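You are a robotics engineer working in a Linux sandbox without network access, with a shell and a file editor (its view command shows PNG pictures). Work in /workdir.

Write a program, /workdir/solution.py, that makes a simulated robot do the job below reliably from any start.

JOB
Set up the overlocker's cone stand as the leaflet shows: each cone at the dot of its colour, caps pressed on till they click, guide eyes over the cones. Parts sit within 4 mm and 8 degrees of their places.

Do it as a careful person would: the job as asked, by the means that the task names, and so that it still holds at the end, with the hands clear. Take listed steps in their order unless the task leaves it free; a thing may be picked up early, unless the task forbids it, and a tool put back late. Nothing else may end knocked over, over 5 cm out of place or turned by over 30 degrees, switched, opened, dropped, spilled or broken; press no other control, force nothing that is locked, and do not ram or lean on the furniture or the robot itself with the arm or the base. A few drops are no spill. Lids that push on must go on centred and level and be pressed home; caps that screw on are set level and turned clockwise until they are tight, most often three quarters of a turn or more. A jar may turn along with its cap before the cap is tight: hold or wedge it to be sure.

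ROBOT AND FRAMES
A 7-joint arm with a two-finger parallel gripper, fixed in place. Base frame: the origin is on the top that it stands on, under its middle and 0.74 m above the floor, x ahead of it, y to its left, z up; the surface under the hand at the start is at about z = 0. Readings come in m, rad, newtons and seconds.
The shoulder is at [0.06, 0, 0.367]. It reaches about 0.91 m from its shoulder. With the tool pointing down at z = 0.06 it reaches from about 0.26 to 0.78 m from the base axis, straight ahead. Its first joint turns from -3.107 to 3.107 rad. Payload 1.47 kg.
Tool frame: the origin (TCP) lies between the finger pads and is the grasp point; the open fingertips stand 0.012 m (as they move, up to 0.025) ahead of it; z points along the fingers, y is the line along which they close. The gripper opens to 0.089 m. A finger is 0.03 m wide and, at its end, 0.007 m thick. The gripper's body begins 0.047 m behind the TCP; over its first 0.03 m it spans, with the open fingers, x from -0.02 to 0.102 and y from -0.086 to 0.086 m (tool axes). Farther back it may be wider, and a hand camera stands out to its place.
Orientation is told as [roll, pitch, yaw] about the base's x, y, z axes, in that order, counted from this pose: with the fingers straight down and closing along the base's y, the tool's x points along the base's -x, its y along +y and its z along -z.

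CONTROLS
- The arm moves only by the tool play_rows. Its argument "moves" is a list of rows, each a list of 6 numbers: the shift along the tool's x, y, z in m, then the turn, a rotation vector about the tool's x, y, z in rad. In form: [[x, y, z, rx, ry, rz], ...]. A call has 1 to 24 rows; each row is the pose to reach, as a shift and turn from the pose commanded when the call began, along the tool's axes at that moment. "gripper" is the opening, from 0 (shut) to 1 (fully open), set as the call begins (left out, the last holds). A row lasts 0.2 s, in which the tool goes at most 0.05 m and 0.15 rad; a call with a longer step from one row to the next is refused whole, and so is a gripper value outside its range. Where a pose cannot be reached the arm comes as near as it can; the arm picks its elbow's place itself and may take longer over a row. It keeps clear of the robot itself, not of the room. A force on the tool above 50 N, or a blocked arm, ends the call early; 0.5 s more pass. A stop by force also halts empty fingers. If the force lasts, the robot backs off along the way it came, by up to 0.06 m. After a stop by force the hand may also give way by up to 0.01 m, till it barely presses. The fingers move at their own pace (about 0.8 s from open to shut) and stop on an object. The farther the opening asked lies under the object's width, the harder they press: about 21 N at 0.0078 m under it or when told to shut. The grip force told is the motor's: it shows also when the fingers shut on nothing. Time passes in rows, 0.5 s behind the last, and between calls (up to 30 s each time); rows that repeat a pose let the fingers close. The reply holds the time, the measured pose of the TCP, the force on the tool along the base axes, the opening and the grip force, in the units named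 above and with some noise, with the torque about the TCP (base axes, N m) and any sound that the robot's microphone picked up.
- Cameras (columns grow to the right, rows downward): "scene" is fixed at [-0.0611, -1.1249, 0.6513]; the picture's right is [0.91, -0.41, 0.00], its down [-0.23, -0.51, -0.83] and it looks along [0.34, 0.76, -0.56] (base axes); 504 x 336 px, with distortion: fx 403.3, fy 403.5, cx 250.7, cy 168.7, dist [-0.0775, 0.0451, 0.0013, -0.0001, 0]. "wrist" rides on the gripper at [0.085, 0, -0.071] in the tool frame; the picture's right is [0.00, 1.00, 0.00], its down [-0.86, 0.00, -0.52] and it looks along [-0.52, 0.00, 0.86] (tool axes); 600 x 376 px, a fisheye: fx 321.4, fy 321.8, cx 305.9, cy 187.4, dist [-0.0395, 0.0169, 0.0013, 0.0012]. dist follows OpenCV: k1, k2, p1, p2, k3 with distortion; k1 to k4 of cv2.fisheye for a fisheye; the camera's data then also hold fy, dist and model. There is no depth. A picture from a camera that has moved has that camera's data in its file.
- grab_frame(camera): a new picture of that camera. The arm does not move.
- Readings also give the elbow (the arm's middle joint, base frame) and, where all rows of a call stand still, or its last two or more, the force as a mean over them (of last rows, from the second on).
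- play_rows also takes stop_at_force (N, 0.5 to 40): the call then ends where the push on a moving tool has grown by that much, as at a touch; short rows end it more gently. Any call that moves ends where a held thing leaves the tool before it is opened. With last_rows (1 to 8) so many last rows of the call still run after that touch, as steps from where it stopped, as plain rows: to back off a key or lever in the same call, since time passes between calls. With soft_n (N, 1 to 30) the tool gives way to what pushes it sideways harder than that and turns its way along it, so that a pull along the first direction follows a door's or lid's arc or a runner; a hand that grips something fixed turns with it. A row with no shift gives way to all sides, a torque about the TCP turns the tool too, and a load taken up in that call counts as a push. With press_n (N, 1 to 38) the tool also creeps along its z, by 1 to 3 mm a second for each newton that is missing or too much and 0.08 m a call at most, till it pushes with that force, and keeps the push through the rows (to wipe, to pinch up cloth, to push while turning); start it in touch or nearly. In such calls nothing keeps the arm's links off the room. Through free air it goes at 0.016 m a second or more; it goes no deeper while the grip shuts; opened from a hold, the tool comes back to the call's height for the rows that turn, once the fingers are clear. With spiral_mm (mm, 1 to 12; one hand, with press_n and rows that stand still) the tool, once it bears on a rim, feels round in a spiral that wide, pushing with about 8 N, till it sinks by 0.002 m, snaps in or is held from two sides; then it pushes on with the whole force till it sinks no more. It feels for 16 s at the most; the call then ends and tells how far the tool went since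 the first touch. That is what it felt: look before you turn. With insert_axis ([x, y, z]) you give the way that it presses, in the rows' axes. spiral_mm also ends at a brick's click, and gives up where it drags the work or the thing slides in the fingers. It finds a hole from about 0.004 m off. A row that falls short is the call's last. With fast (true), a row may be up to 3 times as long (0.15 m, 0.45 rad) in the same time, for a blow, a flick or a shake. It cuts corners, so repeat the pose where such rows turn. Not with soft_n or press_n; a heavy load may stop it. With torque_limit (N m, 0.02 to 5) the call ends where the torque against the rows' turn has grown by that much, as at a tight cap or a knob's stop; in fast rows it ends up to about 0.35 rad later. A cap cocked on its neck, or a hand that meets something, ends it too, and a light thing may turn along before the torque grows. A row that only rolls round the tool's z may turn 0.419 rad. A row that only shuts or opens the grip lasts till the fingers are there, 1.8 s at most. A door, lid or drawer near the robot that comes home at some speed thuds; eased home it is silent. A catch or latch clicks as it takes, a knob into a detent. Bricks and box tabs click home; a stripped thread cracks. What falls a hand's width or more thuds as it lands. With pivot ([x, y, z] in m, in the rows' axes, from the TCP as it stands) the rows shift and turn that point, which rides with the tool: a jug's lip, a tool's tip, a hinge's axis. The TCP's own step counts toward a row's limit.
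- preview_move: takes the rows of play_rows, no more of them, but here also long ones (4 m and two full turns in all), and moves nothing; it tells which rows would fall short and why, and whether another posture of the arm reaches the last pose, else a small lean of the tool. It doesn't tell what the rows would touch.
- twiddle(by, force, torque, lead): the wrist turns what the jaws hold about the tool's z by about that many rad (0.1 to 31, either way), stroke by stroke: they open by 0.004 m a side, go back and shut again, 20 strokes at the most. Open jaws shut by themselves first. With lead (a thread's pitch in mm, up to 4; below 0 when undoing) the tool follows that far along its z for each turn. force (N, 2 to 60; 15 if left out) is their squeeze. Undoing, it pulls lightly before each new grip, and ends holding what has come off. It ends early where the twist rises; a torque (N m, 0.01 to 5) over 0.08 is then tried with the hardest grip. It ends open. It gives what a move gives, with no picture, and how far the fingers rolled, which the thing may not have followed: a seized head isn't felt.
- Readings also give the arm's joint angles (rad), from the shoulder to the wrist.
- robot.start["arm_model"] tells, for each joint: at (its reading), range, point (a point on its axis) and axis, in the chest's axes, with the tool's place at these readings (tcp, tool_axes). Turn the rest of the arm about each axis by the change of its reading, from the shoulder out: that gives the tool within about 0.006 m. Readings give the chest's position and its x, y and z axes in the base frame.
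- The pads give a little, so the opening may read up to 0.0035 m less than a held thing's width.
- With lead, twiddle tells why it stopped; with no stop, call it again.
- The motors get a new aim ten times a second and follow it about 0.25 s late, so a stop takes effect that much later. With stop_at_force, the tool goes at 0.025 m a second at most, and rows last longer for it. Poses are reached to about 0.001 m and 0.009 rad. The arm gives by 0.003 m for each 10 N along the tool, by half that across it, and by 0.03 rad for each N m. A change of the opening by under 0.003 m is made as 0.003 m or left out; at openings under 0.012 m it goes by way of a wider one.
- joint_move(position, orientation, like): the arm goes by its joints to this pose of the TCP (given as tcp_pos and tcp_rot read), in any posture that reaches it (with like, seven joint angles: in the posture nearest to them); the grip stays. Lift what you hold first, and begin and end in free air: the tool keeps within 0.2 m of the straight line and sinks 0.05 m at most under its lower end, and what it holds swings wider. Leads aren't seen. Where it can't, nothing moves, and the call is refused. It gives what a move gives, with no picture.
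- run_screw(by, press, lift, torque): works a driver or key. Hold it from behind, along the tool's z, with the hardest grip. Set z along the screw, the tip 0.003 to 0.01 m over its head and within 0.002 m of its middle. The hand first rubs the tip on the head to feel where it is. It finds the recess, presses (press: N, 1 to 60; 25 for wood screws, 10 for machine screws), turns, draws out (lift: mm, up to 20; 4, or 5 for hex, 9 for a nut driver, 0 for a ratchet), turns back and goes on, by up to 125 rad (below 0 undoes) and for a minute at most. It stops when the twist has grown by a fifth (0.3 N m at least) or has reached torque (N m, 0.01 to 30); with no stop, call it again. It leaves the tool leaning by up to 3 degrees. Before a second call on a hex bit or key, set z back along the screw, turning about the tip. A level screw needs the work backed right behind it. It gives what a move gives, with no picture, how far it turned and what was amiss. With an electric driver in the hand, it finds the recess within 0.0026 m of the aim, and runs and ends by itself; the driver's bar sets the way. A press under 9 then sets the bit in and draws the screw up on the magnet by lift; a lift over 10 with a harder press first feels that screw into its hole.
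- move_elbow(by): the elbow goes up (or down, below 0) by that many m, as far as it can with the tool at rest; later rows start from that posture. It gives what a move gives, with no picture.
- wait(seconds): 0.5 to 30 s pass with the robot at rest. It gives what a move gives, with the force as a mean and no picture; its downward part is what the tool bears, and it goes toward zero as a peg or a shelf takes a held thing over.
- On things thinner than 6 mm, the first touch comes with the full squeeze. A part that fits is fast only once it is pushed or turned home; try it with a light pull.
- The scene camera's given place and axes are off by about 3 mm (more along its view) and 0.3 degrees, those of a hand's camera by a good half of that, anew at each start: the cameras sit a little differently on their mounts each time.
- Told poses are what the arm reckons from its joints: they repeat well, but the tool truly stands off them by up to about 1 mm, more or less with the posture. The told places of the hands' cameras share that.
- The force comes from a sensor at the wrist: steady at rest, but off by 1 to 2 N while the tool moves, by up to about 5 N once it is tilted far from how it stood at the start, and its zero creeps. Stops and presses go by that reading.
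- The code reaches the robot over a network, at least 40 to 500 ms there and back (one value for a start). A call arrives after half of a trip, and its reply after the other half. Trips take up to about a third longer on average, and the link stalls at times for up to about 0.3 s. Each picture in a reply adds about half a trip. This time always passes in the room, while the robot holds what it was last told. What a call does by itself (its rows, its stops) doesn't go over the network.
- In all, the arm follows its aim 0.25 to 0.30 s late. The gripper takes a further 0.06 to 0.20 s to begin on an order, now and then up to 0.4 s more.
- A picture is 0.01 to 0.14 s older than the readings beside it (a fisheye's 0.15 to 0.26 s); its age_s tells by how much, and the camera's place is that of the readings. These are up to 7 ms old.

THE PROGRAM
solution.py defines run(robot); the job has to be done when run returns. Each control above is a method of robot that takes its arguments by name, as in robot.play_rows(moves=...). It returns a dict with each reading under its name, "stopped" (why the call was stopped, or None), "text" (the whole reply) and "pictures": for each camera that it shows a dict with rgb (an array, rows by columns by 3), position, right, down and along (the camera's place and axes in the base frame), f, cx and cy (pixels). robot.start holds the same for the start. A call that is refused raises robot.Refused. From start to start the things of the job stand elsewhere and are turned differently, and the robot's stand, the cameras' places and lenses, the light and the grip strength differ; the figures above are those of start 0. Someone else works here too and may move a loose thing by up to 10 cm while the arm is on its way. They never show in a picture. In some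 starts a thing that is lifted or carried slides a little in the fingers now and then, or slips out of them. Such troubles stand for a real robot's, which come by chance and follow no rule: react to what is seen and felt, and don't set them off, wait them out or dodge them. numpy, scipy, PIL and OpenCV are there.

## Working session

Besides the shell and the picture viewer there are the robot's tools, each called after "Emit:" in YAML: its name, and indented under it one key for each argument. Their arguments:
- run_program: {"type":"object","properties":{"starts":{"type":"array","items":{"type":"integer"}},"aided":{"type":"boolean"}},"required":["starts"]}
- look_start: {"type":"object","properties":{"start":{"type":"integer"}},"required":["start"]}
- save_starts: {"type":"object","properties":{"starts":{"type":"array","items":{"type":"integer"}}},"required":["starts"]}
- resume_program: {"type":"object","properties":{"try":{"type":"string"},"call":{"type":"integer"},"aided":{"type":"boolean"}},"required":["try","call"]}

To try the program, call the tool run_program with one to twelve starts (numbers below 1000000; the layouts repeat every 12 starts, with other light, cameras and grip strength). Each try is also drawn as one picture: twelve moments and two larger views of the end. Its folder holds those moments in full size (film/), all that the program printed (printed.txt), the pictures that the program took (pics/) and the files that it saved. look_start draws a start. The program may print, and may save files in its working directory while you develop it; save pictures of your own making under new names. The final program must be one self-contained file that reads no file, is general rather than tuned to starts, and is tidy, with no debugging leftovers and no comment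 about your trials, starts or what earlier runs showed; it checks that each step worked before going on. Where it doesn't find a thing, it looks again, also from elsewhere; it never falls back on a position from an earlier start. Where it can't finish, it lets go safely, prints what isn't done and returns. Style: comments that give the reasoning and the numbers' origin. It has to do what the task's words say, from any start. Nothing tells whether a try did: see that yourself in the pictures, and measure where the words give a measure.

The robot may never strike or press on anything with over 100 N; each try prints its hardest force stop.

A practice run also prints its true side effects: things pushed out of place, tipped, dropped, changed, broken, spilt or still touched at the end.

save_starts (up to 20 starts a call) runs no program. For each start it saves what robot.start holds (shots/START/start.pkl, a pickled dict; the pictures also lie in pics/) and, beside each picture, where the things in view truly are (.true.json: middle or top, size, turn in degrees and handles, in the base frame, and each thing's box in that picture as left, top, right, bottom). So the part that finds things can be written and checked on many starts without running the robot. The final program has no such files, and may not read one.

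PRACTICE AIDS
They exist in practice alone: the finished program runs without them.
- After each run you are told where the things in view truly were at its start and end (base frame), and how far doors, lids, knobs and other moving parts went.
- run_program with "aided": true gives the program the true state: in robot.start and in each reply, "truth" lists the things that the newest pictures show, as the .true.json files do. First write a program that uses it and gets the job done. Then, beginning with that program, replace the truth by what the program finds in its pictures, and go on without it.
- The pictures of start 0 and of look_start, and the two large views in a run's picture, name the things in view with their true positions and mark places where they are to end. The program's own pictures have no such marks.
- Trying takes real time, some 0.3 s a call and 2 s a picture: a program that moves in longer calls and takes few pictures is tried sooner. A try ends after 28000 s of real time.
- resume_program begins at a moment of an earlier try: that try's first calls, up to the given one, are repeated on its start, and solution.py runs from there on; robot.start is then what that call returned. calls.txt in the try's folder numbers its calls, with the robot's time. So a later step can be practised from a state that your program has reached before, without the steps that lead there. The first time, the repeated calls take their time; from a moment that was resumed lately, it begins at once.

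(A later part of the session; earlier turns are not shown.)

```bash
cd /workdir && cat src/80_job.py dev/tail_log.py dev/replay.py dev/summ.py dev/ctx.sh dev/t_slide.py dev/lib.py
```

```text
# ---------------------------------------------------------------- the job

TRIES = 6


def name_of(step):
    kind, pin = step
    return kind if pin is None else f"{kind} on pin {pin + 1}"


class Job:
    def __init__(self, robot):
        self.arm, self.bench, self.load = Arm(robot), Bench(), None
        self.setbacks = (Setback, robot.Refused)
        # The steps finished, and the tool poses at which the present step has failed.
        self.done, self.tried = [], []

    # ------------------------------------------------------------ getting about

    def hull(self, opening=0.0):
        points = hull(max(self.arm.width, opening))
        return np.vstack([points, apply(self.load.hold, self.load.shape.skin)]) if self.load else points

    def travel(self, stacks, opening=None):
        """Goes to the last pose of the first stack that has a clear route and that the robot can follow."""
        options = {} if opening is None else {"gripper": share_of(opening)}
        for stack in itertools.islice(stacks, 10):
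            path = route(self.arm, stack[-1], self.hull(opening or 0.0), self.bench.things())
            if path and self.arm.allows(path + list(stack[::-1])):
                if not self.arm.play(path, rest=2, **options):
                    raise Setback("the arm stopped on its way")
                return stack
            note("no route", path is None, polar(stack[-1]))
        return None

    def withdraw(self, by=0.06):
        """Leaves the table straight up or back along the fingers, whichever has more room."""
        arm = self.arm
        start = shifted(arm.aim, 0.004 * UP)
        ways = [[start] + straight(start, end, 0.02) for end in (backed(start, by), shifted(start, by * UP))]
        return arm.play(max(ways, key=lambda way: min(room(way[1:], self.hull(), self.bench.things()).min(), 0.01)
                            - np.isinf(strain(arm.chain, way[-1:])[0])))

    def unwind(self):
        """Rows let the elbow drift aside; a move by the joints, high over everything, brings it back up."""
        here = polar(self.arm.aim)
        high = np.array([here[0], 0.45, 0.36, here[3], 0, 0])
        if self.travel([[from_polar(*high)]]) is not None:
            with contextlib.suppress(self.arm.robot.Refused):
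                self.arm.swing_to(from_polar(*high[:3], 0))

    # ------------------------------------------------------------ looking

    def look(self):
        arm, load = self.arm, self.load
        view = View(arm.picture("wrist"), [(fingers(arm.width), arm.tool)])
        view.pose = view.told @ self.bench.mount
        if load:
            load.follow(view, arm.tool)
            view.hand.append((load.shape, arm.tool @ load.hold))
        return view

    def tour(self, places, sides=(0.0,)):
        """Yields pictures from above of these places, with the camera turned to these sides."""
        for place, side in itertools.product(places, sides):
            if self.travel([overlook(place, side * share)] for share in (1, 0.5, 0)) is not None:
                yield self.look()

    def view_stand(self):
        """Two pictures of the stand from opposite sides. Where it is not, it is looked for: in the fixed
        camera's picture, and then by a fan of views round the arm."""
        arm, bench = self.arm, self.bench
        here = polar(arm.aim)[0]
        fan = sorted(np.arange(-2.1, 2.2, 0.7), key=lambda azimuth: abs(azimuth - here))
        others = itertools.chain([None], self.tour(from_polar(azimuth, 0.45, 0, 0)[:3, 3] for azimuth in fan))
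        views = []
        for other in others:
            if bench.stand is None or views:
                scene = View(arm.picture("scene"))
                if not bench.find_stand([scene] + ([other] if other else views or [self.look()])):
                    continue
            views = list(self.tour([bench.stand[:3, 3]], (-1.6, 1.6)))
            if any([bench.sight_stand(view) for view in views]):
                return views
        raise Setback("the stand is not to be seen")

    def along_stand(self, places):
        """Places along the row of pins, on both sides of which the parts lie; the nearer end comes first."""
        places = [apply(self.bench.stand, (u, -0.02, 0)) for u in places]
        ends = [np.linalg.norm(place - self.arm.aim[:3, 3]) for place in (places[0], places[-1])]
        return places if ends[0] < ends[1] else places[::-1]

    def survey(self):
        bench = self.bench
        self.unwind()
        views = self.view_stand()
        # A view takes in about 0.3 m to either side; four of them cover a metre of table twice over.
        for view in self.tour(self.along_stand((-0.34, -0.12, 0.12, 0.34))):
            bench.sight_stand(view)
            views.append(view)
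        for view in views:
            view.pose = view.told @ bench.mount
        bench.read_stand(views)
        # The four colours are at least 60 degrees of hue apart.
        if not all(abs(wrap(a - b)) > 0.5 for a, b in itertools.combinations(bench.hues, 2)):
            raise Setback("the dots' colours are not clear")
        bench.update(views, bench.stand[:3, 3], 0.55)
        self.hunt()

    def hunt(self):
        """Looks for missing parts: where they were last, then all over the table, each time from a new side."""
        bench = self.bench
        gaps, bench.gaps = bench.gaps, []
        for round_, side in enumerate((0.0, 1.2, -1.2)):
            note("missing", {kind: bench.missing(kind) for kind in COUNT if bench.missing(kind)})
            if not any(bench.missing(kind) for kind in COUNT):
                break
            if round_:
                views = list(self.tour(self.along_stand((-0.45, -0.23, 0, 0.23, 0.45)), [side]))
            else:
                views = list(self.tour(gaps[-3:], (-0.8, 0.8)))
            bench.update(views, bench.stand[:3, 3], 0.7)

    # ------------------------------------------------------------ taking a part

    def candidates(self, step):
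        """The loose parts that suit the step, the nearest first. A cone's hue is within 10 degrees of its dot's."""
        (kind, pin), bench = step, self.bench
        parts = [part for part in bench.all(kind) if kind != "cone" or abs(wrap(part.hue - bench.hues[pin])) < 0.5]
        seat = bench.stand @ bench.seat(step)
        return sorted(parts, key=lambda part: np.linalg.norm(part.middle - seat[:3, 3]))

    def fetch(self, step):
        arm, bench, kind = self.arm, self.bench, step[0]
        grip, seat = GRIPS[kind], bench.stand @ bench.seat(step)
        if abs(arm.joints[2]) > 0.5:
            self.unwind()
        for part in self.candidates(step):
            others = bench.things(part)
            usable = (stack for stack in grasps(arm.chain, part, others, self.tried) if any(
                True for _ in placings(arm.chain, kind, inverse(stack[0]) @ part.pose, seat, ENTRIES[kind], others)))
            stack = self.travel(usable, grip.open)
            if stack is not None:
                break
        else:
            raise Setback(f"no {kind} is to be seen where the hand can take it")
        note("== fetch", kind, part.pose[:3, 3], polar(stack[0]))

        # Someone may have moved things meanwhile: the part is checked, and at a first try its neighbours too.
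        view, planned = self.look(), part.pose
        near = [other for other in bench.loose if other is not part and other.kind in LOOKS and not self.tried
                and np.linalg.norm(other.middle - part.middle) < 0.15 and bench.covers(view, other.kind, other.pose, other, 11)]
        self.tried.append(stack[0])
        if not all([bench.recheck(one, [view]) for one in [part] + near]):
            raise Setback("a part is not where it was")
        goal = part.pose @ inverse(planned) @ stack[0]
        if not (arm.go(backed(goal, 0.05), rest=0) and arm.feel(goal, 4)) or gap(arm.tool, goal)[0] > 0.003:
            self.withdraw(0.1)
            raise Setback("the hand did not get down to the part")

        arm.grip(grip.shut)
        # Felt gives by 7 mm; the other parts read within 3.5 mm of their width.
        if not arm.holds(grip) or not grip.shut < arm.width < grip.width + 0.0035 or (
                kind != "pad" and arm.width < grip.width - 0.0035):
            arm.grip(grip.open)
            self.withdraw(0.1)
            bench.lose(part)
            raise Setback("the fingers did not shut on the part")
        bench.loose.remove(part)
        self.load = Load(part, arm.tool, arm.width)
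        self.look()
        lifted = arm.go(shifted(arm.aim, BLOCK_TOP * UP), 0.005) if kind == "mast" else True
        if not (lifted and self.withdraw() and arm.holds(grip)):
            raise Setback("the part did not come up with the hand")

    # ------------------------------------------------------------ setting a part down

    def hover(self, seat, entry):
        """Brings the part over its place and looks; if it has slid meanwhile, the hand moves to suit. Gives
        the picture and the part's pose at which it is to be let go."""
        arm, load = self.arm, self.load
        for _ in range(3):
            hold = load.hold
            stack = self.travel(placings(arm.chain, load.part.kind, hold, seat, entry, self.bench.things()))
            if stack is None or not arm.holds(load.grip):
                raise Setback("the part could not be brought to its place")
            note("== place", load.part.kind, seat[:3, 3], polar(stack[0]), "foot", (stack[0] @ hold)[2, 3])
            view = self.look()
            if np.all(np.array(gap(hold, load.hold)) < (0.005, 0.08)):
                return view, stack[0] @ hold
        raise Setback("the part keeps sliding in the fingers")

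    def lower(self, target, entry):
        """Lowers the part to the target. Where it catches, on a tip, a pin's shoulder or a socket's rim, the
        hand feels round for the hole. If it does not get there, it is lifted off again."""
        arm, load, kind = self.arm, self.load, self.load.part.kind
        low = target @ inverse(load.hold)
        over = shifted(low, (entry + 0.005 - target[2, 3]) * UP)
        # A cap stops 3 mm short until it is pressed; a pad only has to be past the pin's shoulder.
        short = {"cap": 0.007, "pad": max(PIN_SHOULDER - 0.012 - target[2, 3], 0.004) if entry else 0.004}.get(kind, 0.004)
        arm.go(over, 0.02)
        for force in (5, 5, 12, None):
            if not arm.holds(load.grip):
                raise Setback("the part slipped out")
            height = arm.aim[2, 3] - low[2, 3]
            end = shifted(arm.aim, -(height + (0 if kind == "pad" else 0.003)) * UP)
            # Slowly over the first 25 mm, where the catches are.
            slow = min(0.025 - (over[2, 3] - arm.aim[2, 3]), height)
            if (slow < 0.002 or arm.feel(shifted(arm.aim, -slow * UP), step=0.002)) and arm.aim[2, 3] > end[2, 3] + 0.001:
                arm.feel(end)
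            note("foot", (arm.tool @ load.hold - target)[:3, 3] * 1e3)
            if arm.tool[2, 3] - low[2, 3] > short and force:
                arm.press_down(force, 3, spiral_mm=4)
                note("spiral", (arm.tool @ load.hold - target)[:3, 3] * 1e3)
            if arm.tool[2, 3] - low[2, 3] <= short:
                return True
        arm.go(shifted(arm.aim, (over[2, 3] + HOVER - arm.aim[2, 3]) * UP), 0.01)
        return False

    def release(self, entry):
        """Opens a little, and rises till the fingers are over the pin and the part."""
        arm, load = self.arm, self.load
        foot = (arm.tool @ load.hold)[:3, 3]
        self.load = None
        self.bench.gaps.append(foot)
        arm.grip(load.grip.loose)
        arm.go(shifted(arm.aim, max(entry + HOVER - foot[2], 0.06) * UP), 0.02, rest=2)

    def place(self, step):
        bench, entry = self.bench, ENTRIES[step[0]]
        for _ in range(3):
            planned = bench.stand
            view, target = self.hover(planned @ bench.seat(step), entry)
            if not bench.sight_stand(view):
                raise Setback("the stand is not where it was")
            # The camera shares the arm's error in this posture, so the stand as seen from here is what counts.
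            here = fit([view], STAND, bench.stand, RECKONING, bench.on_stand(), reaches=(3, 2, 1.5)).pose
            mouth = (*bench.seat(step)[:2, 3], entry)
            off = apply(here, mouth) - apply(planned, mouth)
            note("pin off", off * 1e3)
            reached = self.lower(shifted(target, off * [1, 1, 0]), entry)
            bench.loosen(0.0002)
            if reached:
                break
        else:
            raise Setback("the part does not go into its place")
        self.release(entry)
        if not self.accept(step, [self.look()]):
            raise Setback("the part is not to be seen in its place")

    def accept(self, step, views):
        where = self.bench.seated(step, views)
        if where is not None:
            self.bench.mounted[step], self.bench.gaps = where, []
        return where is not None

    def press(self, step):
        """Presses a cap home with the shut fingertips, straight down, harder and harder till it clicks."""
        arm, bench = self.arm, self.bench
        top = apply(bench.stand @ bench.seat(step), CAP_HEIGHT * UP) + fingertip(0) * UP
        stacks = [[pose(top + rise * UP, hand_turn(side)) for rise in (0, 0.03)] for side in np.radians(range(0, 360, 30))]
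        stack = self.travel(ranked(arm.chain, stacks, np.zeros(len(stacks)), hull(0), bench.things(step), 0.002), 0.0)
        if stack is None:
            raise Setback("the hand does not get over the cap")
        note("== press", step)
        arm.go(shifted(stack[0], 0.009 * UP))
        arm.feel(shifted(stack[0], -0.001 * UP), step=0.002)
        note("cap top", (arm.tool - stack[0])[:3, 3] * 1e3)
        # Push fits take 5 to about 35 N; 38 N is the most that the robot presses with.
        for force in (14, 26, 38):
            if arm.clicks:
                break
            arm.press_down(force, 7)
            note("pressed", force, (arm.tool - stack[0])[:3, 3] * 1e3, arm.clicks)
        arm.go(stack[-1], 0.02)
        if not arm.clicks:
            raise Setback("the cap did not click")

    # ------------------------------------------------------------ when things go wrong

    def put_back(self):
        """Empties the hand: a part that is still in it goes back to where it was taken from."""
        arm, bench, load = self.arm, self.bench, self.load
        if load and arm.holds(load.grip):
            part = load.part
            entry = BLOCK_TOP if part.kind == "mast" else 0.0
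            self.lower(self.hover(part.pose, entry)[1], entry)
            self.release(entry)
            bench.loose.append(part)
        elif load:
            self.load = None
            bench.gaps.append(arm.tool[:3, 3])
            arm.grip(load.grip.loose)
            arm.go(shifted(arm.aim, max(0.05, PIN_TOP + 0.05 - arm.aim[2, 3]) * UP), 0.02)

    def recover(self, step):
        """Takes stock with an empty hand: where the stand is, whether the part is on it, where the others are."""
        bench = self.bench
        self.put_back()
        self.unwind()
        views = self.view_stand()
        if step not in bench.mounted:
            self.accept(step, views)
        bench.update(views, bench.stand[:3, 3], 0.55)
        self.hunt()

    def persist(self, what, action, recovery=None):
        for attempt in range(TRIES):
            try:
                if attempt and recovery:
                    recovery()
                return action()
            except self.setbacks as why:
                print(f"{what}: {why}")
                note("!! setback", what, why)
        raise Setback(f"{what} failed {TRIES} times")

    def carry_out(self, step):
        if step not in self.bench.mounted:
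            self.arm.clicks = 0
            self.fetch(step)
            self.place(step)
        if step[0] == "cap" and not self.arm.clicks:
            self.press(step)

    def assemble(self):
        self.persist("survey", self.survey)
        for step in STEPS:
            self.tried = []
            self.persist(name_of(step), lambda: self.carry_out(step), lambda: self.recover(step))
            self.done.append(step)
        # Pads and holders are out of sight by now; the cones' height shows that they are there.
        views = self.view_stand()
        self.done = [step for step in STEPS if step[0] in ("pad", "holder") or self.bench.seated(step, views) is not None]


def run(robot):
    robot = Spy(robot)
    job = Job(robot)
    try:
        job.assemble()
    except job.setbacks as why:
        print(f"Giving up: {why}")
        with contextlib.suppress(*job.setbacks):
            job.put_back()
            job.unwind()
    left = [name_of(step) for step in STEPS if step not in job.done]
    print("Not done: " + ", ".join(left) if left else "The cone stand is set up.")


# ---- dev logging
import json, time
_f=open('log.txt','w'); _t=open('truth.jsonl','w')
def note(*a): _f.write(' '.join(str(x) for x in a)+'\n'); _f.flush()
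np.set_printoptions(precision=4,suppress=True,linewidth=220)
_STD=('t','tcp_pos','tcp_rot','contact_force','width','grip_force','joint angles','stopped','text','pictures','truth','moment','elbow','chest position','chest axes','arm_model',"joints allow a turn about the tool's z of",'taken','mean force')
class Spy:
    def __init__(s,r): s._r=r; s.start=r.start; s.Refused=r.Refused; s.n=0
    def __getattr__(s,k):
        def f(**kw):
            try: o=getattr(s._r,k)(**kw)
            except Exception as e: note('  !',k,'refused',e); raise
            s.n+=1
            if k=='grab_frame' and o.get('truth'): _t.write(json.dumps({'n':s.n,'truth':o['truth']})+'\n'); _t.flush()
            opt={a:(round(b,3) if isinstance(b,float) else b) for a,b in kw.items() if a not in('moves','position','orientation','like','insert_axis')}
            ex={a:b for a,b in o.items() if a not in _STD}
            if 'tcp_pos' in o: note(' ',s.n,k,len(kw.get('moves',[])),opt or '',o['t'],o['tcp_pos'],o['tcp_rot'],'F',o.get('mean force',o['contact_force']),'w',o['width'],o['grip_force'],'q',np.round(o['joint angles'],2),(o['stopped'] or '')[:110],ex or '')
            else: note(' ',s.n,k,opt or '',ex or '')
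            return o
        return f
_run=run
def run(robot):
    try: _run(robot)
    except Exception:
        import traceback; note(traceback.format_exc()); print('CRASH',traceback.format_exc()[-300:])
from lib import *
import re
def nums(s): return np.array([float(x) for x in re.findall(r'-?\d+\.\d*(?:e-?\d+)?',s)])
class Lazy(dict):
    def __missing__(s,n):
        f,cam,w,tool,head,after,tr=s.info[n]
        v=View(pic(f),[(fingers(w),tool)] if cam=='wrist' else []); v.name=f; v.width=w; v.tool=tool; v.head=head; v.after=after; v.truth=tr; v.n=n
        s[n]=v; return v
def replay(folder):
    """call number -> view with .width, .tool, .after (log lines following), .head (last == line), .truth"""
    if not folder.startswith('/'): folder='/workdir/runs/'+folder
    fs=sorted(glob.glob(folder+'/pics/*.png'),key=lambda f:int(f.split('/')[-1].split('_')[0])); fs=[f for f in fs if '/000_' not in f]
    out=Lazy(); out.info={}; w=0.0888; head=''; tool=None; after=[]; T={}
    if os.path.exists(folder+'/truth.jsonl'):
        for l in open(folder+'/truth.jsonl'): d=json.loads(l); T[d['n']]=d['truth']
    for l in open(folder+'/log.txt'):
        m=re.search(r' \d+\.\d (\[[^\]]*\]) (\[[^\]]*\]) F .* w ([0-9.]+)',l)
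        if m: w=float(m[3]); tool=pose(eval(m[1]),Rotation.from_euler('xyz',eval(m[2])).as_matrix()@DOWN)
        if l.startswith('=='): head=l
        if 'grab_frame' in l and len(out.info)<len(fs):
            n=int(l.split()[0]); after=[]; out.info[n]=(fs[len(out.info)],'wrist' if 'wrist' in l else 'scene',w,tool,head,after,T.get(n))
        else: after.append(l)
    return out
def tr(v,name): 
    T=v.truth['things'] if isinstance(v.truth,dict) else v.truth or []
    return [(t['centre'],t['yaw'],t['tilt']) for t in T if name in t['name']]
def show(V,ns,cols,s=1,g=1.3,box=None,out='v.png'):
    ims=[]
    for n in ns:
        im=V[n].rgb.astype(np.uint8)[...,::-1]
        if box: im=im[box[1]:box[3],box[0]:box[2]]
        im=(255*(cv2.resize(im,None,fx=s,fy=s,interpolation=cv2.INTER_CUBIC if s>1 else cv2.INTER_AREA)/255.)**(1/g)).astype(np.uint8)
        cv2.putText(im,str(n),(3,14),0,0.5,(0,255,255),1); ims.append(im)
    mont(ims,cols,out)
import sys,re,glob,numpy as np
def nums(s): return [float(x) for x in re.findall(r'-?\d+\.\d*(?:e-?\d+)?',s)]
for f in sorted(sum([glob.glob('/workdir/runs/%s*/log.txt'%a) for a in sys.argv[1:]],[])):
    print('#',f.split('/')[-2]); cur=''
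    for l in open(f):
        n=nums(l)
        if l.startswith('== fetch'):
            if cur: print(cur)
            cur='%s t%.1f'%(l.split()[2],n[-2])
        elif l.startswith('in hand:'): cur+=' | s%.2f px%.1f (%.1f %.1f %.1f p%.2f)'%(n[0],n[2],n[3],n[4],n[5],n[7])
        elif l.startswith('pin off'): cur+=' off%.1f'%np.hypot(n[0],n[1])
        elif l.startswith('foot'): cur+=' F%.0f'%n[2]
        elif l.startswith('spiral'): cur+=' S(%.1f,%.1f,%.0f)'%tuple(n[:3])
        elif l.startswith('seated'): cur+=' seat%.2f'%n[0]
        elif l.startswith('pressed'): cur+=' P%s:%.1f:%s'%(l.split()[1],n[2],l.split()[-1])
        elif l.startswith('cap top'): cur+=' top%.1f'%n[2]
        elif l.startswith('!!'): cur+=' !!'
    print(cur[:400])
#!/bin/sh
# ctx.sh folder nth before after
n=$(grep -n '^!!' /workdir/runs/$1/log.txt | sed -n "$2p" | cut -d: -f1)
sed -n "$((n-$3)),$((n+$4))p" /workdir/runs/$1/log.txt | sed -E "s/ q \[[^]]*\]//; s/\{'every row is in reach': ''\}/ok/; s/play_rows/rows/; s/grab_frame \{'camera': '([a-z]*)'\}/pic \1/" | grep -v "preview_move  ok" | cut -c1-${5:-190}
from replay import *
NM={'pad':'felt pad','holder':'cone holder','cone':'thread cone','cap':'cone cap','mast':'mast','bar':'guide bar'}
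for f in sorted(sum([glob.glob('/workdir/runs/%s*'%a) for a in sys.argv[1:]],[])):
    V=replay(f); out=[]
    for n,(fn,cam,w,tool,head,after,T) in V.info.items():
        if after and after[0].startswith('in hand') and T:
            kind=head.split()[2]; th=[t for t in (T['things'] if isinstance(T,dict) else T) if NM[kind] in t['name']]
            if not th: continue
            t=min(th,key=lambda t:np.linalg.norm(np.array(t['centre'])-tool[:3,3])); c=apply(inverse(tool),t['centre'])*1e3
            if 'first' in after[0]: ref=c; p0=tool[2,0]
            elif np.linalg.norm(c-ref)>1.8: out.append('%d %s tilt %.2f true %s t%d | fit %s'%(n,kind,p0,(c-ref).round(1),t['tilt'],nums(after[0])[2:].round(2)))
    print(f[-10:],*out,sep='\n  ')
import glob,json,os,sys,pickle,time
_files=sorted(glob.glob('/workdir/src/*.py'))
def note(*a): pass
for _f in _files: exec(compile(open(_f).read(),_f,'exec'))
from mont import mont
np.set_printoptions(precision=4,suppress=True,linewidth=200)
def pic(png):
    d=json.load(open(png[:-4]+'.json')); d['rgb']=cv2.imread(png)[...,::-1].copy(); return d
_a=np.array([-0.5164,0,0.8564]);_a/=np.linalg.norm(_a)
CAM_IN_TOOL=pose([0.085,0,-0.071],np.array([[0,1,0],np.cross(_a,[0,1,0]),_a]).T)
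def loadview(png,width=0.0888):
    v=View(pic(png)); v.name=png
    if v.fisheye:
        v.tool=v.told@inverse(CAM_IN_TOOL)
        if 'fingers' in globals(): v.hand=[(fingers(width),v.tool)]
    return v
def runview(run,n,width=0.0888,cam='wrist'): return loadview(glob.glob('/workdir/runs/%03d_*/pics/%03d_%s.png'%(run,n,cam))[0],width)
def draw(view,items,s=3,blockers=(),box=None,pad=14,gain=1.0):
    im=cv2.resize(view.rgb.astype(np.uint8)[...,::-1],None,fx=s,fy=s,interpolation=cv2.INTER_CUBIC)
    im=(255*(im/255.)**(1/gain)).astype(np.uint8); allp=[]
    for shape,where in items:
        o=Outline(view,shape,where,[b for b in blockers if b[1] is not where])
        if not len(o.points): continue
        m,t=o.nearest_edges(1.5); allp.append(o.pixels)
        for p,mm,tt in zip(o.pixels,m,t):
            c=(0,255,0) if tt>0.1 and abs(mm)<1 else (0,0,255)
            cv2.circle(im,tuple(int(round(x)) for x in (p+.5)*s-.5),1 if s>2 else 0,c,-1)
    if box and allp:
        P=np.vstack(allp);lo=np.maximum(P.min(0)-pad,0).astype(int)*s;hi=(P.max(0)+pad).astype(int)*s
        im=im[lo[1]:hi[1],lo[0]:hi[0]]
    return im
```

```bash
cd /workdir && ls runs runs/009_start2 | head -60; python3 dev/summ.py 009 | cut -c1-220
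```

```text
runs:
002_start0
003_start0
004_start0
005_start0
006_start0
007_start0
007_start1
007_start10
007_start11
007_start2
007_start3
007_start4
007_start5
007_start6
007_start7
007_start8
007_start9
008_start0
009_start1
009_start2
009_start3

runs/009_start2:
calls.txt
film
film.png
log.txt
pics
printed.txt
solution.py
truth.jsonl
# 009_start1
pad t0.0 | s0.91 px0.7 (-1.3 0.1 1.4 p-0.01) off0.5 F48 S(-0.7,0.7,-7) seat1.00
pad t0.2 | s0.76 px0.8 (1.0 0.2 -1.2 p0.01) off0.6 F49 S(-0.7,0.8,-8) seat0.91
pad t-0.0 | s0.90 px1.3 (-1.1 0.1 1.8 p-0.04) off0.6 F47 S(-0.1,0.8,4) seat1.00
pad t-0.0 | s0.93 px0.8 (-1.4 0.1 1.4 p-0.00) off0.4 F47 S(0.3,0.7,-9) seat0.95
holder t0.0 | s0.97 px0.1 (-0.1 0.0 0.1 p0.00) off0.4 F-1 seat0.80
holder t0.5 | s0.96 px0.5 (0.1 0.2 0.2 p0.02) off0.4 F76 S(-0.7,0.8,13) F8 S(-1.3,0.5,-2) seat0.72
holder t0.5 | s0.99 px0.2 (0.0 0.1 0.1 p0.00) off0.7 F0 seat0.69
holder t0.0 | s0.97 px0.1 (-0.0 0.0 -0.1 p-0.00) off0.1 F-0 seat0.56
cone t0.0 | s0.85 px0.6 (-0.2 0.0 0.7 p0.01) off0.2 F-0 seat0.87
cone t0.0 | s0.83 px0.5 (-0.1 0.0 0.6 p0.01) off0.2 F0 seat0.88
cone t0.0 | s0.86 px0.4 (0.0 0.0 -0.3 p-0.01) off0.2 F-1 seat0.83
cone t0.0 !! !! !! !! !! !!
# 009_start2
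pad t-0.0 | s0.89 px1.2 (0.8 -0.1 -0.4 p-0.02) off0.6 F48 S(-0.5,0.1,-7) seat1.00
pad t0.0 | s0.87 px0.4 (0.1 -0.1 -0.2 p0.01) off1.4 F30 seat0.99
pad t0.0 !! seat0.07
pad t0.0 | s0.87 px0.7 (0.6 0.2 -0.7 p0.01) off0.3 F47 S(-5.1,0.2,-8) seat0.96
pad t0.2 | s0.84 px1.7 (1.6 -0.2 -1.2 p-0.01) off3.6 F49 S(-2.7,-0.6,-9) seat0.44 !! seat1.00
holder t0.3 | s0.99 px0.1 (0.0 -0.1 -0.2 p-0.00) off0.9 F-1 seat0.83
holder t0.0 | s0.95 px2.4 (-0.2 -0.1 -1.2 p0.00) off0.1 F76 S(0.3,0.4,-1) seat0.84
holder t0.0 | s0.93 px0.1 (-0.0 -0.1 0.1 p0.00) off0.2 F13 S(0.4,1.2,-3) seat0.75
holder t0.7 | s0.95 px0.3 (-0.0 -0.1 -0.1 p-0.01) off0.3 F36 S(-2.3,-0.2,-4) seat0.88
cone t-0.2 | s0.91 px1.1 (1.5 -0.3 -0.8 p0.01) off0.2 F-0 seat0.94
cone t-0.5 | s0.96 px0.1 (0.1 -0.0 0.0 p0.00) off0.2 F0 seat0.89
cone t0.0 | s0.93 px1.9 (1.9 -0.3 -0.8 p0.01) off0.5 F-1 seat0.93
cone t0.0 | s0.88 px2.0 (2.1 -0.4 -1.0 p0.01) off0.2 F-1 seat0.96
cap t0.3 | s0.94 px0.6 (-0.0 0.2 0.1 p0.00) off0.8 F1 seat0.87 top0.8 P14:0.3:0 P26:-1.0:1
cap t0.7 | s1.00 px1.1 (0.3 0.4 -0.5 p0.00) off0.6 F15 S(-1.5,1.7,1) seat0.82 top0.4 P14:-0.9:1
cap t0.5 | s0.98 px0.7 (-0.6 0.2 0.7 p-0.01) off0.8 F14 S(-0.3,0.5,1) seat0.83 top0.6 P14:0.0:0 P26:-1.2:1
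cap t0.2 | s0.97 px1.7 (-2.5 -0.2 1.5 p-0.09) off0.3 F14 S(-0.5,0.8,1) seat0.83 top0.3 P14:0.0:0 P26:-0.9:1
mast t-0.5 | s0.97 px1.7 (0.4 -0.2 0.6 p0.00) off0.3 F0 seat0.83
bar t-0.0 | s0.76 px5.7 (-1.7 0.0 4.7 p-0.00) | s0.75 px0.5 (0.2 0.2 -0.1 p0.00) off0.3 F15 S(1.7,-1.2,15) F15 S(1.7,-2.3,15) F15 S(2.3,-3.2,15) F15 | s0.76 px0.3 (0.1 0.1 0.0 p0.00) off0.4 F15 S(1.7,-1.4,15) F15 S(1.1,-
# 009_start3
pad t0.2 | s0.73 px1.5 (-2.2 -0.0 2.7 p-0.06) off1.0 F50 S(0.1,0.6,8) seat1.00
pad t0.0 | s0.66 px1.1 (0.1 -0.2 0.4 p-0.02) off0.4 F47 S(-1.3,2.4,44) F44 S(-0.6,1.7,-7) seat1.00
pad t-0.2 | s0.77 px1.3 (-1.2 -0.3 1.6 p-0.03) off0.1 F49 S(0.2,0.1,3) seat1.00
pad t0.3 | s0.83 px1.4 (-1.9 -0.3 2.5 p-0.03) off0.8 F51 S(0.6,0.5,-8) seat0.92
holder t0.5 | s0.95 px0.1 (-0.1 -0.0 0.1 p-0.00) off1.1 F-0 seat0.77
holder t0.7 | s0.90 px0.5 (-0.1 0.2 0.0 p-0.01) off0.9 F-0 seat0.66
holder t0.0 | s0.82 px0.2 (-0.3 0.0 0.5 p0.01) off0.6 F-1 seat0.59
holder t0.0 | s0.85 px0.2 (-0.1 0.0 0.3 p0.01) off0.9 F75 S(-2.0,1.0,-3) seat0.46 !! seat0.52 !! seat0.55 !! seat0.55 !! seat0.44 !! seat0.55
cone t0.0 | s0.76 px0.3 (-0.3 0.0 0.2 p0.00) off0.7 F-0 seat0.89
cone t-0.3 | s0.87 px0.6 (0.8 -0.1 -0.4 p0.00) off0.0 F-0 seat0.83
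cone t-0.0 | s0.81 px1.4 (1.6 -0.4 -0.7 p0.01) off0.6 F-1 seat0.87
cone t0.0 | s0.79 px1.9 (2.1 -0.4 -0.7 p0.01) off0.3 F-0 seat0.92
cap t0.2 | s0.81 px1.4 (-0.6 -0.3 -0.2 p-0.03) off0.6 F14 S(0.1,0.2,1) seat0.71 top1.2 P14:0.7:0 P26:-0.4:1
cap t0.7 | s0.99 px1.2 (1.1 -0.1 -2.1 p-0.00) off1.5 F1 seat0.77 top1.2 P14:-0.2:1
cap t0.5 | s0.92 px1.1 (-1.7 0.3 1.6 p-0.03) off1.4 F1 seat0.74 top1.2 P14:0.4:0 P26:-0.6:1
cap t0.7 | s1.00 px1.3 (-0.6 -0.4 0.4 p0.01) off1.1 F1 seat0.74 top1.2 P14:0.5:0 P26:-0.4:1
mast t-0.3 | s0.60 px35.1 (50.1 -1.8 0.5 p0.20) | s0.62 px41.2 (-50.0 -1.3 -37.4 p-0.42) | s0.55 px64.1 (83.7 0.2 8.0 p0.44) !! !! !! !! !! !!
```

View /workdir/start0/pics/000_scene.png

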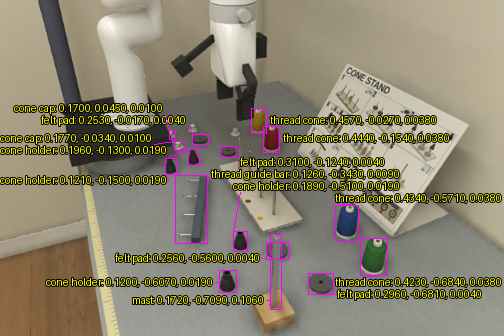

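```bash
cd /workdir && cat runs/009_start1/printed.txt | tail -20 | cut -c1-200; echo; dev/ctx.sh 009_start1 1 8 22 200
```

```text
cone on pin 4: the fingers did not shut on the part
cone on pin 4: the stand is not to be seen
cone on pin 4: the stand is not to be seen
cone on pin 4: the stand is not to be seen
cone on pin 4: the stand is not to be seen
cone on pin 4: the stand is not to be seen
Giving up: cone on pin 4 failed 6 times
Not done: cone on pin 4, cap on pin 1, cap on pin 2, cap on pin 3, cap on pin 4, mast, bar

  225 pic wrist 
   confirm cone [0.7357 0.193 ] moved 0.5 1 support 0.91 like 0.75
   confirm cap [0.7356 0.3207] moved 0.7 1 support 0.83 like 0.38
  226 rows 2  447.9 [0.736, 0.1927, 0.1102] [-0.002, -0.002, -2.881] F [0.4, 0.1, 0.5] w 0.0563 0.1  
  227 rows 13 {'stop_at_force': 4} 451.3 [0.7354, 0.1934, 0.0595] [-0.003, -0.004, -2.881] F [0.0, -0.2, -0.1] w 0.0563 0.1  
  228 rows 2 {'gripper': 0.382} 452.8 [0.7353, 0.1933, 0.0593] [-0.003, -0.004, -2.881] F [0.09, -0.2, 0.28] w 0.0336 0.1  
  229 rows 2 {'gripper': 0.641} 454.3 [0.7353, 0.1933, 0.0593] [-0.003, -0.004, -2.881] F [0.1, -0.22, 0.3] w 0.0577 0.1  
  230 rows 7  456.5 [0.7357, 0.1928, 0.1637] [-0.003, -0.002, -2.881] F [0.0, 0.0, 0.1] w 0.0577 0.1  
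!! setback cone on pin 4 the fingers did not shut on the part
no route True [ 0.2782  0.45    0.36   -0.0164 -0.      0.    ]
no route True [ 0.1996  0.4727  0.3225 -1.7113 -0.3809  0.    ]
no route True [ 0.1745  0.4336  0.3222 -0.8862 -0.386   0.    ]
no route True [ 0.0884  0.4156  0.3225 -0.     -0.3802  0.    ]
no route True [-0.0229  0.4727  0.3225  1.7113 -0.3809  0.    ]
no route True [ 0.0022  0.4336  0.3222  0.8862 -0.386   0.    ]
no route True [ 0.0884  0.4156  0.3225 -0.     -0.3802  0.    ]
no route True [-0.      0.4431  0.3192  0.     -0.4474  0.    ]
no route True [-0.      0.4431  0.3192  0.     -0.4474  0.    ]
no route True [-0.      0.4431  0.3192  0.     -0.4474  0.    ]
no route True [ 0.7     0.4431  0.3192 -0.     -0.4474  0.    ]
no route True [ 0.7     0.4431  0.3192 -0.     -0.4474  0.    ]
no route True [ 0.7     0.4431  0.3192 -0.     -0.4474  0.    ]
no route True [-0.7     0.4431  0.3192  0.     -0.4474  0.    ]
no route True [-0.7     0.4431  0.3192  0.     -0.4474  0.    ]
no route True [-0.7     0.4431  0.3192  0.     -0.4474  0.    ]
no route True [ 1.4     0.4431  0.3192  0.     -0.4474  0.    ]
no route True [ 1.4     0.4431  0.3192  0.     -0.4474  0.    ]
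no route True [ 1.4     0.4431  0.3192  0.     -0.4474  0.    ]
no route True [-1.4     0.4431  0.3192  0.     -0.4474  0.    ]
no route True [-1.4     0.4431  0.3192  0.     -0.4474  0.    ]
no route True [-1.4     0.4431  0.3192  0.     -0.4474  0.    ]
```

```bash
cd /workdir && grep -n "== place bar" runs/009_start2/log.txt; n=$(grep -n "== fetch bar" runs/009_start2/log.txt | cut -d: -f1); sed -n "$n,\$p" runs/009_start2/log.txt | sed -E "s/ q \[[^]]*\]//; s/\{'every row is in reach': ''\}/ok/; s/play_rows/rows/; s/grab_frame \{'camera': '([a-z]*)'\}/pic \1/" | grep -v "preview_move  ok" | grep -v confirm | cut -c1-230 | head -90
```

```text
687:== place bar [ 0.5551 -0.0811  0.2002] [-0.1632  0.5022  0.2283 -0.6382  0.      0.002 ] foot 0.2002005790849507
692:== place bar [ 0.5551 -0.0811  0.2002] [-0.1657  0.5032  0.2331 -0.6368 -0.0046  0.0148] foot 0.2002005790849507
715:== place bar [ 0.5551 -0.0811  0.2002] [-0.1657  0.5032  0.2331 -0.6368 -0.0046  0.0148] foot 0.2002005790849507
738:== place bar [ 0.5551 -0.0811  0.2002] [-0.1657  0.5032  0.2331 -0.6368 -0.0046  0.0148] foot 0.2002005790849507
== fetch bar [ 0.3868 -0.1618  0.    ] [-0.4597  0.3646  0.028   0.1272 -0.      0.    ]
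  394 pic wrist 
  395 rows 2  779.8 [0.3869, -0.1628, 0.078] [-0.002, 0.0, 2.812] F [0.4, -0.7, 0.3] w 0.0339 0.1  
  396 rows 13 {'stop_at_force': 4} 783.1 [0.3874, -0.1621, 0.0284] [-0.002, 0.002, 2.812] F [0.6, -0.5, 0.3] w 0.0339 0.0  
  397 rows 2 {'gripper': 0.121} 784.7 [0.3874, -0.1623, 0.0281] [-0.002, 0.0, 2.812] F [0.48, -0.5, 0.52] w 0.02 23.7  
  398 pic wrist 
in hand first: support 0.80 seen 0.27 [0.1086 0.6997 0.9139] [ 0.0075  0.0128 -0.005 ]
  399 rows 5  786.9 [0.3872, -0.1621, 0.0922] [-0.002, 0.0, 2.812] F [0.5, -0.5, -0.6] w 0.02 24.0  
  401 rows 14  790.9 [0.5561, -0.0819, 0.2616] [-0.002, 0.0, 2.342] F [0.72, -0.37, -0.41] w 0.02 24.1  
== place bar [ 0.5551 -0.0811  0.2002] [-0.1632  0.5022  0.2283 -0.6382  0.      0.002 ] foot 0.2002005790849507
  402 pic wrist 
in hand: support 0.76 seen 0.30 px 5.7 [-1.6859  0.0442  4.7326] [-0.0128 -0.0046 -0.001 ]
  404 rows 5  793.3 [0.5566, -0.083, 0.267] [-0.017, 0.0, 2.342] F [0.53, -0.35, -0.42] w 0.02 24.5  
== place bar [ 0.5551 -0.0811  0.2002] [-0.1657  0.5032  0.2331 -0.6368 -0.0046  0.0148] foot 0.2002005790849507
  405 pic wrist 
in hand: support 0.75 seen 0.29 px 0.5 [ 0.1977  0.1606 -0.0842] [-0.0094  0.0004  0.0002]
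sight stand support 1.00 seen 0.12 [ -0.3962   0.1415  -0.0565  13.7893 -10.0564   0.3495]
pin off [-0.3453 -0.0223 -0.1896]
  406 rows 2  795.0 [0.5565, -0.0837, 0.2519] [-0.017, 0.0, 2.342] F [0.4, -0.5, -0.4] w 0.02 24.6  
  407 rows 10 {'stop_at_force': 3.0} 796.7 [0.5568, -0.0834, 0.2482] [-0.017, 0.0, 2.342] F [0.5, -0.5, 0.7] w 0.02 24.1 stopped in row 5: the force on the tool changed by as much as was asked; the commanded pose now lies on the r
foot [ 0.803  -0.2347 15.1597]
  408 rows 4 {'press_n': 5, 'spiral_mm': 4} 814.0 [0.5577, -0.0843, 0.2481] [-0.015, 0.0, 2.33] F [0.37, -0.47, 4.63] w 0.02 24.3  {'the tool went since the first touch': [0.0004, -0.0008, 0.0]}
spiral [ 1.6797 -1.1651 15.0588]
  409 rows 8 {'stop_at_force': 3.0} 815.3 [0.5572, -0.0842, 0.2481] [-0.016, -0.002, 2.339] F [0.4, -0.3, 0.7] w 0.02 24.2 stopped in row 3: the force on the tool changed by as much as was asked; the commanded pose now lies on the
foot [ 1.1398 -1.0066 15.0639]
  410 rows 4 {'press_n': 5, 'spiral_mm': 4} 832.7 [0.5577, -0.0855, 0.2482] [-0.017, 0.0, 2.33] F [0.31, -0.43, 4.66] w 0.02 24.2  {'the tool went since the first touch': [0.0005, -0.0013, 0.0]}
spiral [ 1.7274 -2.3199 15.1597]
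  411 rows 8 {'stop_at_force': 3.0} 834.0 [0.5572, -0.0853, 0.2482] [-0.018, 0.0, 2.338] F [0.3, -0.4, 0.9] w 0.02 24.1 stopped in row 3: the force on the tool changed by as much as was asked; the commanded pose now lies on the ro
foot [ 1.2347 -2.1069 15.1603]
  412 rows 4 {'press_n': 12, 'spiral_mm': 4} 851.4 [0.5582, -0.0864, 0.248] [-0.019, 0.002, 2.335] F [0.09, -0.33, 7.84] w 0.02 24.7  {'the tool went since the first touch': [0.0005, -0.0005, 0.0]}
spiral [ 2.3101 -3.228  14.9563]
  413 rows 8 {'stop_at_force': 3.0} 852.7 [0.5577, -0.0863, 0.2481] [-0.016, -0.002, 2.337] F [0.4, -0.4, 1.1] w 0.02 23.9 stopped in row 3: the force on the tool changed by as much as was asked; the commanded pose now lies on the
foot [ 1.6439 -3.1039 15.0639]
  414 rows 4  854.3 [0.556, -0.0866, 0.2717] [-0.016, 0.0, 2.337] F [0.4, -0.4, -0.1] w 0.02 24.3  
  416 rows 5  856.3 [0.5565, -0.0827, 0.2669] [-0.01, 0.007, 2.346] F [0.33, -0.42, -0.18] w 0.02 24.9  
== place bar [ 0.5551 -0.0811  0.2002] [-0.1657  0.5032  0.2331 -0.6368 -0.0046  0.0148] foot 0.2002005790849507
  417 pic wrist 
in hand: support 0.76 seen 0.29 px 0.3 [0.0961 0.0973 0.0045] [-0.0058  0.0006  0.0001]
sight stand support 1.00 seen 0.12 [ -0.393    0.1427   0.0045  13.6556 -15.0312   1.5645]
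pin off [-0.4426 -0.0485 -0.4088]
  418 rows 2  858.0 [0.5561, -0.0832, 0.2521] [-0.01, 0.007, 2.344] F [0.3, -0.4, -0.1] w 0.02 24.3  
  419 rows 10 {'stop_at_force': 3.0} 859.5 [0.5564, -0.0834, 0.2482] [-0.011, 0.005, 2.346] F [0.4, -0.5, 1.0] w 0.02 24.8 stopped in row 4: the force on the tool changed by as much as was asked; the commanded pose now lies on the
foot [ 0.4664 -0.4687 15.146 ]
  420 rows 4 {'press_n': 5, 'spiral_mm': 4} 876.9 [0.5573, -0.0844, 0.248] [-0.019, 0.01, 2.337] F [0.09, -0.41, 4.9] w 0.02 24.1  {'the tool went since the first touch': [0.0001, -0.001, 0.0]}
spiral [ 1.6856 -1.3935 14.9393]
  421 rows 8 {'stop_at_force': 3.0} 878.1 [0.5564, -0.0849, 0.2482] [-0.016, 0.007, 2.346] F [0.2, -0.5, 1.0] w 0.02 24.8 stopped in row 3: the force on the tool changed by as much as was asked; the commanded pose now lies on the 
foot [ 0.6297 -1.9007 15.1438]
  422 rows 4 {'press_n': 5, 'spiral_mm': 4} 895.5 [0.5568, -0.0852, 0.2482] [-0.016, 0.009, 2.332] F [0.03, -0.26, 4.88] w 0.02 24.6  {'the tool went since the first touch': [-0.0004, -0.0003, 0.0]}
spiral [ 1.1008 -2.2328 15.1397]
  423 rows 8 {'stop_at_force': 3.0} 896.9 [0.5569, -0.0859, 0.2485] [-0.016, 0.009, 2.34] F [0.1, -0.4, 1.3] w 0.02 24.9 stopped in row 3: the force on the tool changed by as much as was asked; the commanded pose now lies on the r
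foot [ 1.1864 -2.9413 15.4397]
  424 rows 4 {'press_n': 12, 'spiral_mm': 4} 914.2 [0.5571, -0.0869, 0.2483] [-0.017, 0.014, 2.326] F [-0.1, -0.16, 7.88] w 0.02 24.7  {'the tool went since the first touch': [-0.0005, -0.0005, 0.0]}
spiral [ 1.5482 -4.0237 15.2304]
  425 rows 8 {'stop_at_force': 3.0} 915.5 [0.5559, -0.0864, 0.2482] [-0.014, 0.01, 2.343] F [0.2, -0.1, 1.2] w 0.02 24.2 stopped in row 3: the force on the tool changed by as much as was asked; the commanded pose now lies on the r
foot [ 0.157  -3.5138 15.1367]
  426 rows 4  917.1 [0.5549, -0.0864, 0.2719] [-0.014, 0.012, 2.343] F [0.2, -0.3, -0.1] w 0.02 24.9  
  428 rows 5  919.1 [0.5566, -0.0826, 0.2667] [-0.011, 0.0, 2.342] F [0.26, -0.37, -0.06] w 0.02 24.2  
== place bar [ 0.5551 -0.0811  0.2002] [-0.1657  0.5032  0.2331 -0.6368 -0.0046  0.0148] foot 0.2002005790849507
  429 pic wrist 
in hand: support 0.80 seen 0.30 px 0.3 [-0.1051  0.0831  0.0901] [-0.0049 -0.0023 -0.0002]
sight stand support 1.00 seen 0.12 [ -0.3174   0.3739   0.2664  15.7812 -19.7845   1.8577]
pin off [-0.4604  0.1539 -0.4619]
  430 rows 2  920.8 [0.5561, -0.083, 0.2524] [-0.011, 0.0, 2.342] F [0.4, -0.4, -0.1] w 0.02 24.2  
  431 rows 10 {'stop_at_force': 3.0} 923.5 [0.5566, -0.0827, 0.2343] [-0.012, 0.0, 2.342] F [0.3, -0.3, 2.6] w 0.02 24.2  
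  432 rows 2 {'stop_at_force': 3.0} 924.8 [0.5561, -0.0827, 0.2343] [-0.014, 0.002, 2.341] F [0.4, -0.3, 1.6] w 0.02 24.2 stopped in row 2: the force on the tool changed by as much as was asked; the commanded pose now lies on the 
foot [0.1952 0.1746 1.2537]
  433 rows 2 {'gripper': 0.313} 926.4 [0.5561, -0.0827, 0.2342] [-0.016, 0.002, 2.339] F [0.41, -0.39, 0.74] w 0.0275 0.0  
  434 rows 5  928.1 [0.5559, -0.0833, 0.2943] [-0.016, 0.002, 2.339] F [0.13, -0.3, 0.81] w 0.0275 0.1  
  435 pic wrist 
seated ('bar', None) support 0.82 seen 0.59 [ 0.4228 -0.1812 -0.0307] 0.007602104931348256
  437 rows 14  932.3 [0.5601, -0.0639, 0.3224] [-0.002, 0.375, 1.304] F [-0.01, 0.69, -0.77] w 0.0275 0.0  
  438 pic wrist 
  439 preview_move  {'would fall short': 'row 22, 23, 24 (row 22: joint 7 at its end (1 is at the shoulder); short by 0.002 m and 0.733 rad; another posture of the arm reaches the last pose)'}
no route False [-0.3363  0.5048  0.3227  1.7048 -0.3778  0.    ]
  441 rows 18  937.8 [0.5164, -0.1286, 0.322] [-0.004, 0.446, -2.918] F [0.3, -1.1, 0.8] w 0.0275 0.1  
  442 rows 7  940.0 [0.5102, -0.1393, 0.3192] [0.002, 0.461, -2.574] F [0.65, -1.3, 0.9] w 0.0275 0.2  
  443 pic wrist 
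sight stand support 0.93 seen 0.35 [ 0.0619 -0.427   0.317  -4.3295 -0.6361  1.1547]
sight stand support 0.95 seen 0.30 [ 0.3715  0.6802  0.5192 -4.5285 -2.5038  0.6389]
seated ('cone', 0) support 0.89 seen 0.45 [ 0.2303 -0.6081 -0.9607] 0.01012870611368346
seated ('cone', 1) support 0.84 seen 0.66 [-2.9066  0.3182 -0.3171] 0.038266602173245214
seated ('cone', 2) support 0.88 seen 0.54 [ 0.1173  0.7345 -1.348 ] 0.030714195932662707
seated ('cone', 3) support 0.88 seen 0.62 [-1.3242  1.3058 -0.9142] 0.045075539388231736
seated ('cap', 0) support 0.86 seen 1.00 [ 0.0043  0.1537 -0.4608] 0.007996148150652388
seated ('cap', 1) support 0.88 seen 1.00 [-0.121  -0.2622 -0.7248] 0.014175268103094519
seated ('cap', 2) support 0.79 seen 0.73 [-0.2711 -0.2661  0.148 ] 0.0215682357545448
seated ('cap', 3) support 0.89 seen 1.00 [-0.1611  0.1957  1.3467] 0.006134606585266197
seated ('mast', None) support 0.72 seen 0.21 [-0.0384  0.7143 -0.0026] 0.01670722378652449
seated ('bar', None) support 0.60 seen 0.98 [-0.3674  0.2468 -0.7158] 0.008577958314467112
```

```bash
cd /workdir && for s in 1 2 3; do awk '/^== place (pad|holder|cap)/{k=$3} /^== fetch (cone|mast)/{k=""} k!="" && /spiral_mm/{print k, prev2; print "   ", $0} {prev2=prev; prev=$0}' runs/009_start$s/log.txt | sed -E "s/ q \[[^]]*\]//; s/play_rows//; s/\{'stop_at_force': 3.0\}//; s/\{'press_n': ([0-9]*), 'spiral_mm': 4\}/sp\1/; s/\[[-0-9., ]*\] \[[-0-9., ]*\] F/F/; s/the tool went since the first touch/went/; s/: the force on the tool.*//" | cut -c1-170; done
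```

```text
pad   39  13  71.8 F [0.0, 0.2, 0.0] w 0.042 3.9 stopped in row 13
      40  4 sp5 82.7 F [0.14, 0.34, 2.21] w 0.042 4.2  {'went': [-0.0012, -0.0003, -0.0543]}
pad   56  13  109.3 F [-0.7, 0.8, 0.1] w 0.042 2.7 stopped in row 13
      57  4 sp5 118.0 F [-0.35, 0.57, 1.58] w 0.0423 3.6 stopped in row 4: it sank and bears again, or is held from two sides; the commanded pose is now the measured o {'
pad   73  13  143.7 F [-0.3, 0.3, 0.3] w 0.042 4.3 stopped in row 13
      74  4 sp5 152.5 F [0.4, 0.16, 2.37] w 0.0428 5.2  {'went': [-0.0003, 0.0002, -0.0437]}
pad   90  13  179.1 F [0.2, 0.6, 0.5] w 0.0423 4.0 stopped in row 13
      91  4 sp5 188.0 F [0.13, 0.42, 1.3] w 0.0423 3.7 stopped in row 4: it sank and bears again, or is held from two sides; the commanded pose is now the measured o {'we
holder   125  13  244.8 F [-0.5, 0.4, 0.4] w 0.0157 16.6 stopped in row 13
      126  4 sp5 257.5 F [-2.94, 1.48, 1.66] w 0.0157 17.2  
holder   127  4  258.9 F [-1.3, 1.3, 0.6] w 0.0157 17.0 stopped in row 3
      128  4 sp5 277.8 F [-0.82, 0.92, 5.33] w 0.0157 17.0  {'went': [-0.0014, -0.0005, -0.0019]}
pad   38  13  70.2 F [0.0, 0.3, 0.7] w 0.0423 6.0 stopped in row 13
      39  4 sp5 81.0 F [0.42, 0.54, 2.22] w 0.0423 5.2  {'went': [-0.0012, -0.0001, -0.0557]}
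pad   96  13  175.5 F [0.2, 0.9, 0.1] w 0.0423 5.5 stopped in row 13
      97  4 sp5 200.3 F [0.82, 1.08, 3.32] w 0.0423 4.9  {'went': [-0.0058, -0.0006, 0.0]}
pad   113  13  227.9 F [1.0, 0.7, -0.5] w 0.0423 5.2 stopped in row 13
      114  4 sp5 252.1 F [0.51, 0.21, 3.3] w 0.0423 5.5  {'went': [-0.0033, -0.0012, 0.0003]}
holder   159  13  328.6 F [0.0, -0.1, -0.3] w 0.0157 20.0 stopped in row 13
      160  4 sp5 344.1 F [-0.1, 0.32, 2.03] w 0.0157 20.3 stopped in row 4: it sank and bears again, or is held from two sides; the commanded pose is now the measured o {
holder   177  18  374.7 F [0.2, 0.0, -0.3] w 0.0157 21.0 stopped in row 17
      178  4 sp5 383.9 F [-0.32, 0.32, 3.78] w 0.0157 20.8 stopped in row 4: it sank and bears again, or is held from two sides; the commanded pose is now the measured o 
holder   195  18  412.4 F [0.6, 0.5, -3.2] w 0.0157 25.8 stopped in row 11
      196  4 sp5 433.8 F [0.37, 1.56, 0.97] w 0.0157 25.3  {'went': [-0.0026, -0.0004, -0.0022]}
cap   311  11  633.7 F [1.8, -1.0, -1.6] w 0.0159 25.2 stopped in row 5
      312  4 sp5 639.0 F [0.92, -0.71, 1.46] w 0.0159 24.4 stopped in row 4: it sank and bears again, or is held from two sides; the commanded pose is now the measured o 
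cap   335  11  677.3 F [1.3, -0.8, -0.9] w 0.0157 24.7 stopped in row 7
      336  4 sp5 681.3 F [1.26, -0.05, 1.7] w 0.0157 25.4 stopped in row 4: it sank and bears again, or is held from two sides; the commanded pose is now the measured o {
cap   361  11  723.4 F [0.9, -0.7, -0.5] w 0.0159 25.6 stopped in row 6
      362  4 sp5 726.9 F [0.28, -0.29, 2.07] w 0.0159 25.6 stopped in row 4: it sank and bears again, or is held from two sides; the commanded pose is now the measured o 
pad   39  13  69.1 F [0.1, 0.2, 0.3] w 0.0424 5.2 stopped in row 13
      40  4 sp5 79.2 F [0.43, 0.65, 2.79] w 0.042 5.4  {'went': [-0.001, 0.001, -0.0415]}
pad   59  13  110.1 F [-0.1, -0.1, 0.8] w 0.042 5.6 stopped in row 13
      60  4 sp5 114.8 F [-0.75, 0.07, 4.96] w 0.0424 4.8 stopped in row 4: the held thing left the tool; the commanded pose is now the measured one {'went': [-0.0016, 0.0
pad   61  11  115.9 F [-0.3, -0.7, 0.5] w 0.0424 6.3 stopped in row 2
      62  4 sp5 129.6 F [0.08, 0.06, 3.22] w 0.042 4.4 stopped in row 4: it sank and bears again, or is held from two sides; the commanded pose is now the measured o {'we
pad   78  13  155.2 F [-0.2, -0.3, 0.3] w 0.042 5.6 stopped in row 13
      79  4 sp5 165.7 F [0.01, -0.21, 2.66] w 0.0424 5.9  {'went': [-0.0002, 0.0003, -0.0457]}
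pad   96  13  193.6 F [0.2, 0.3, 0.6] w 0.0424 5.1 stopped in row 13
      97  4 sp5 202.9 F [0.42, 0.35, 2.46] w 0.0424 5.4  {'went': [-0.0004, 0.0006, -0.0587]}
holder   167  13  317.4 F [0.1, 0.0, 0.2] w 0.0151 19.7 stopped in row 13
      168  4 sp5 335.9 F [0.62, 0.79, 2.45] w 0.0151 19.5 stopped in row 4: it sank and bears again, or is held from two sides; the commanded pose is now the measured o {
cap   438  11  714.5 F [0.5, 0.5, 0.5] w 0.0161 20.0 stopped in row 5
      439  4 sp5 717.9 F [0.23, 0.92, 2.57] w 0.0161 20.5 stopped in row 4: it sank and bears again, or is held from two sides; the commanded pose is now the measured o {
```

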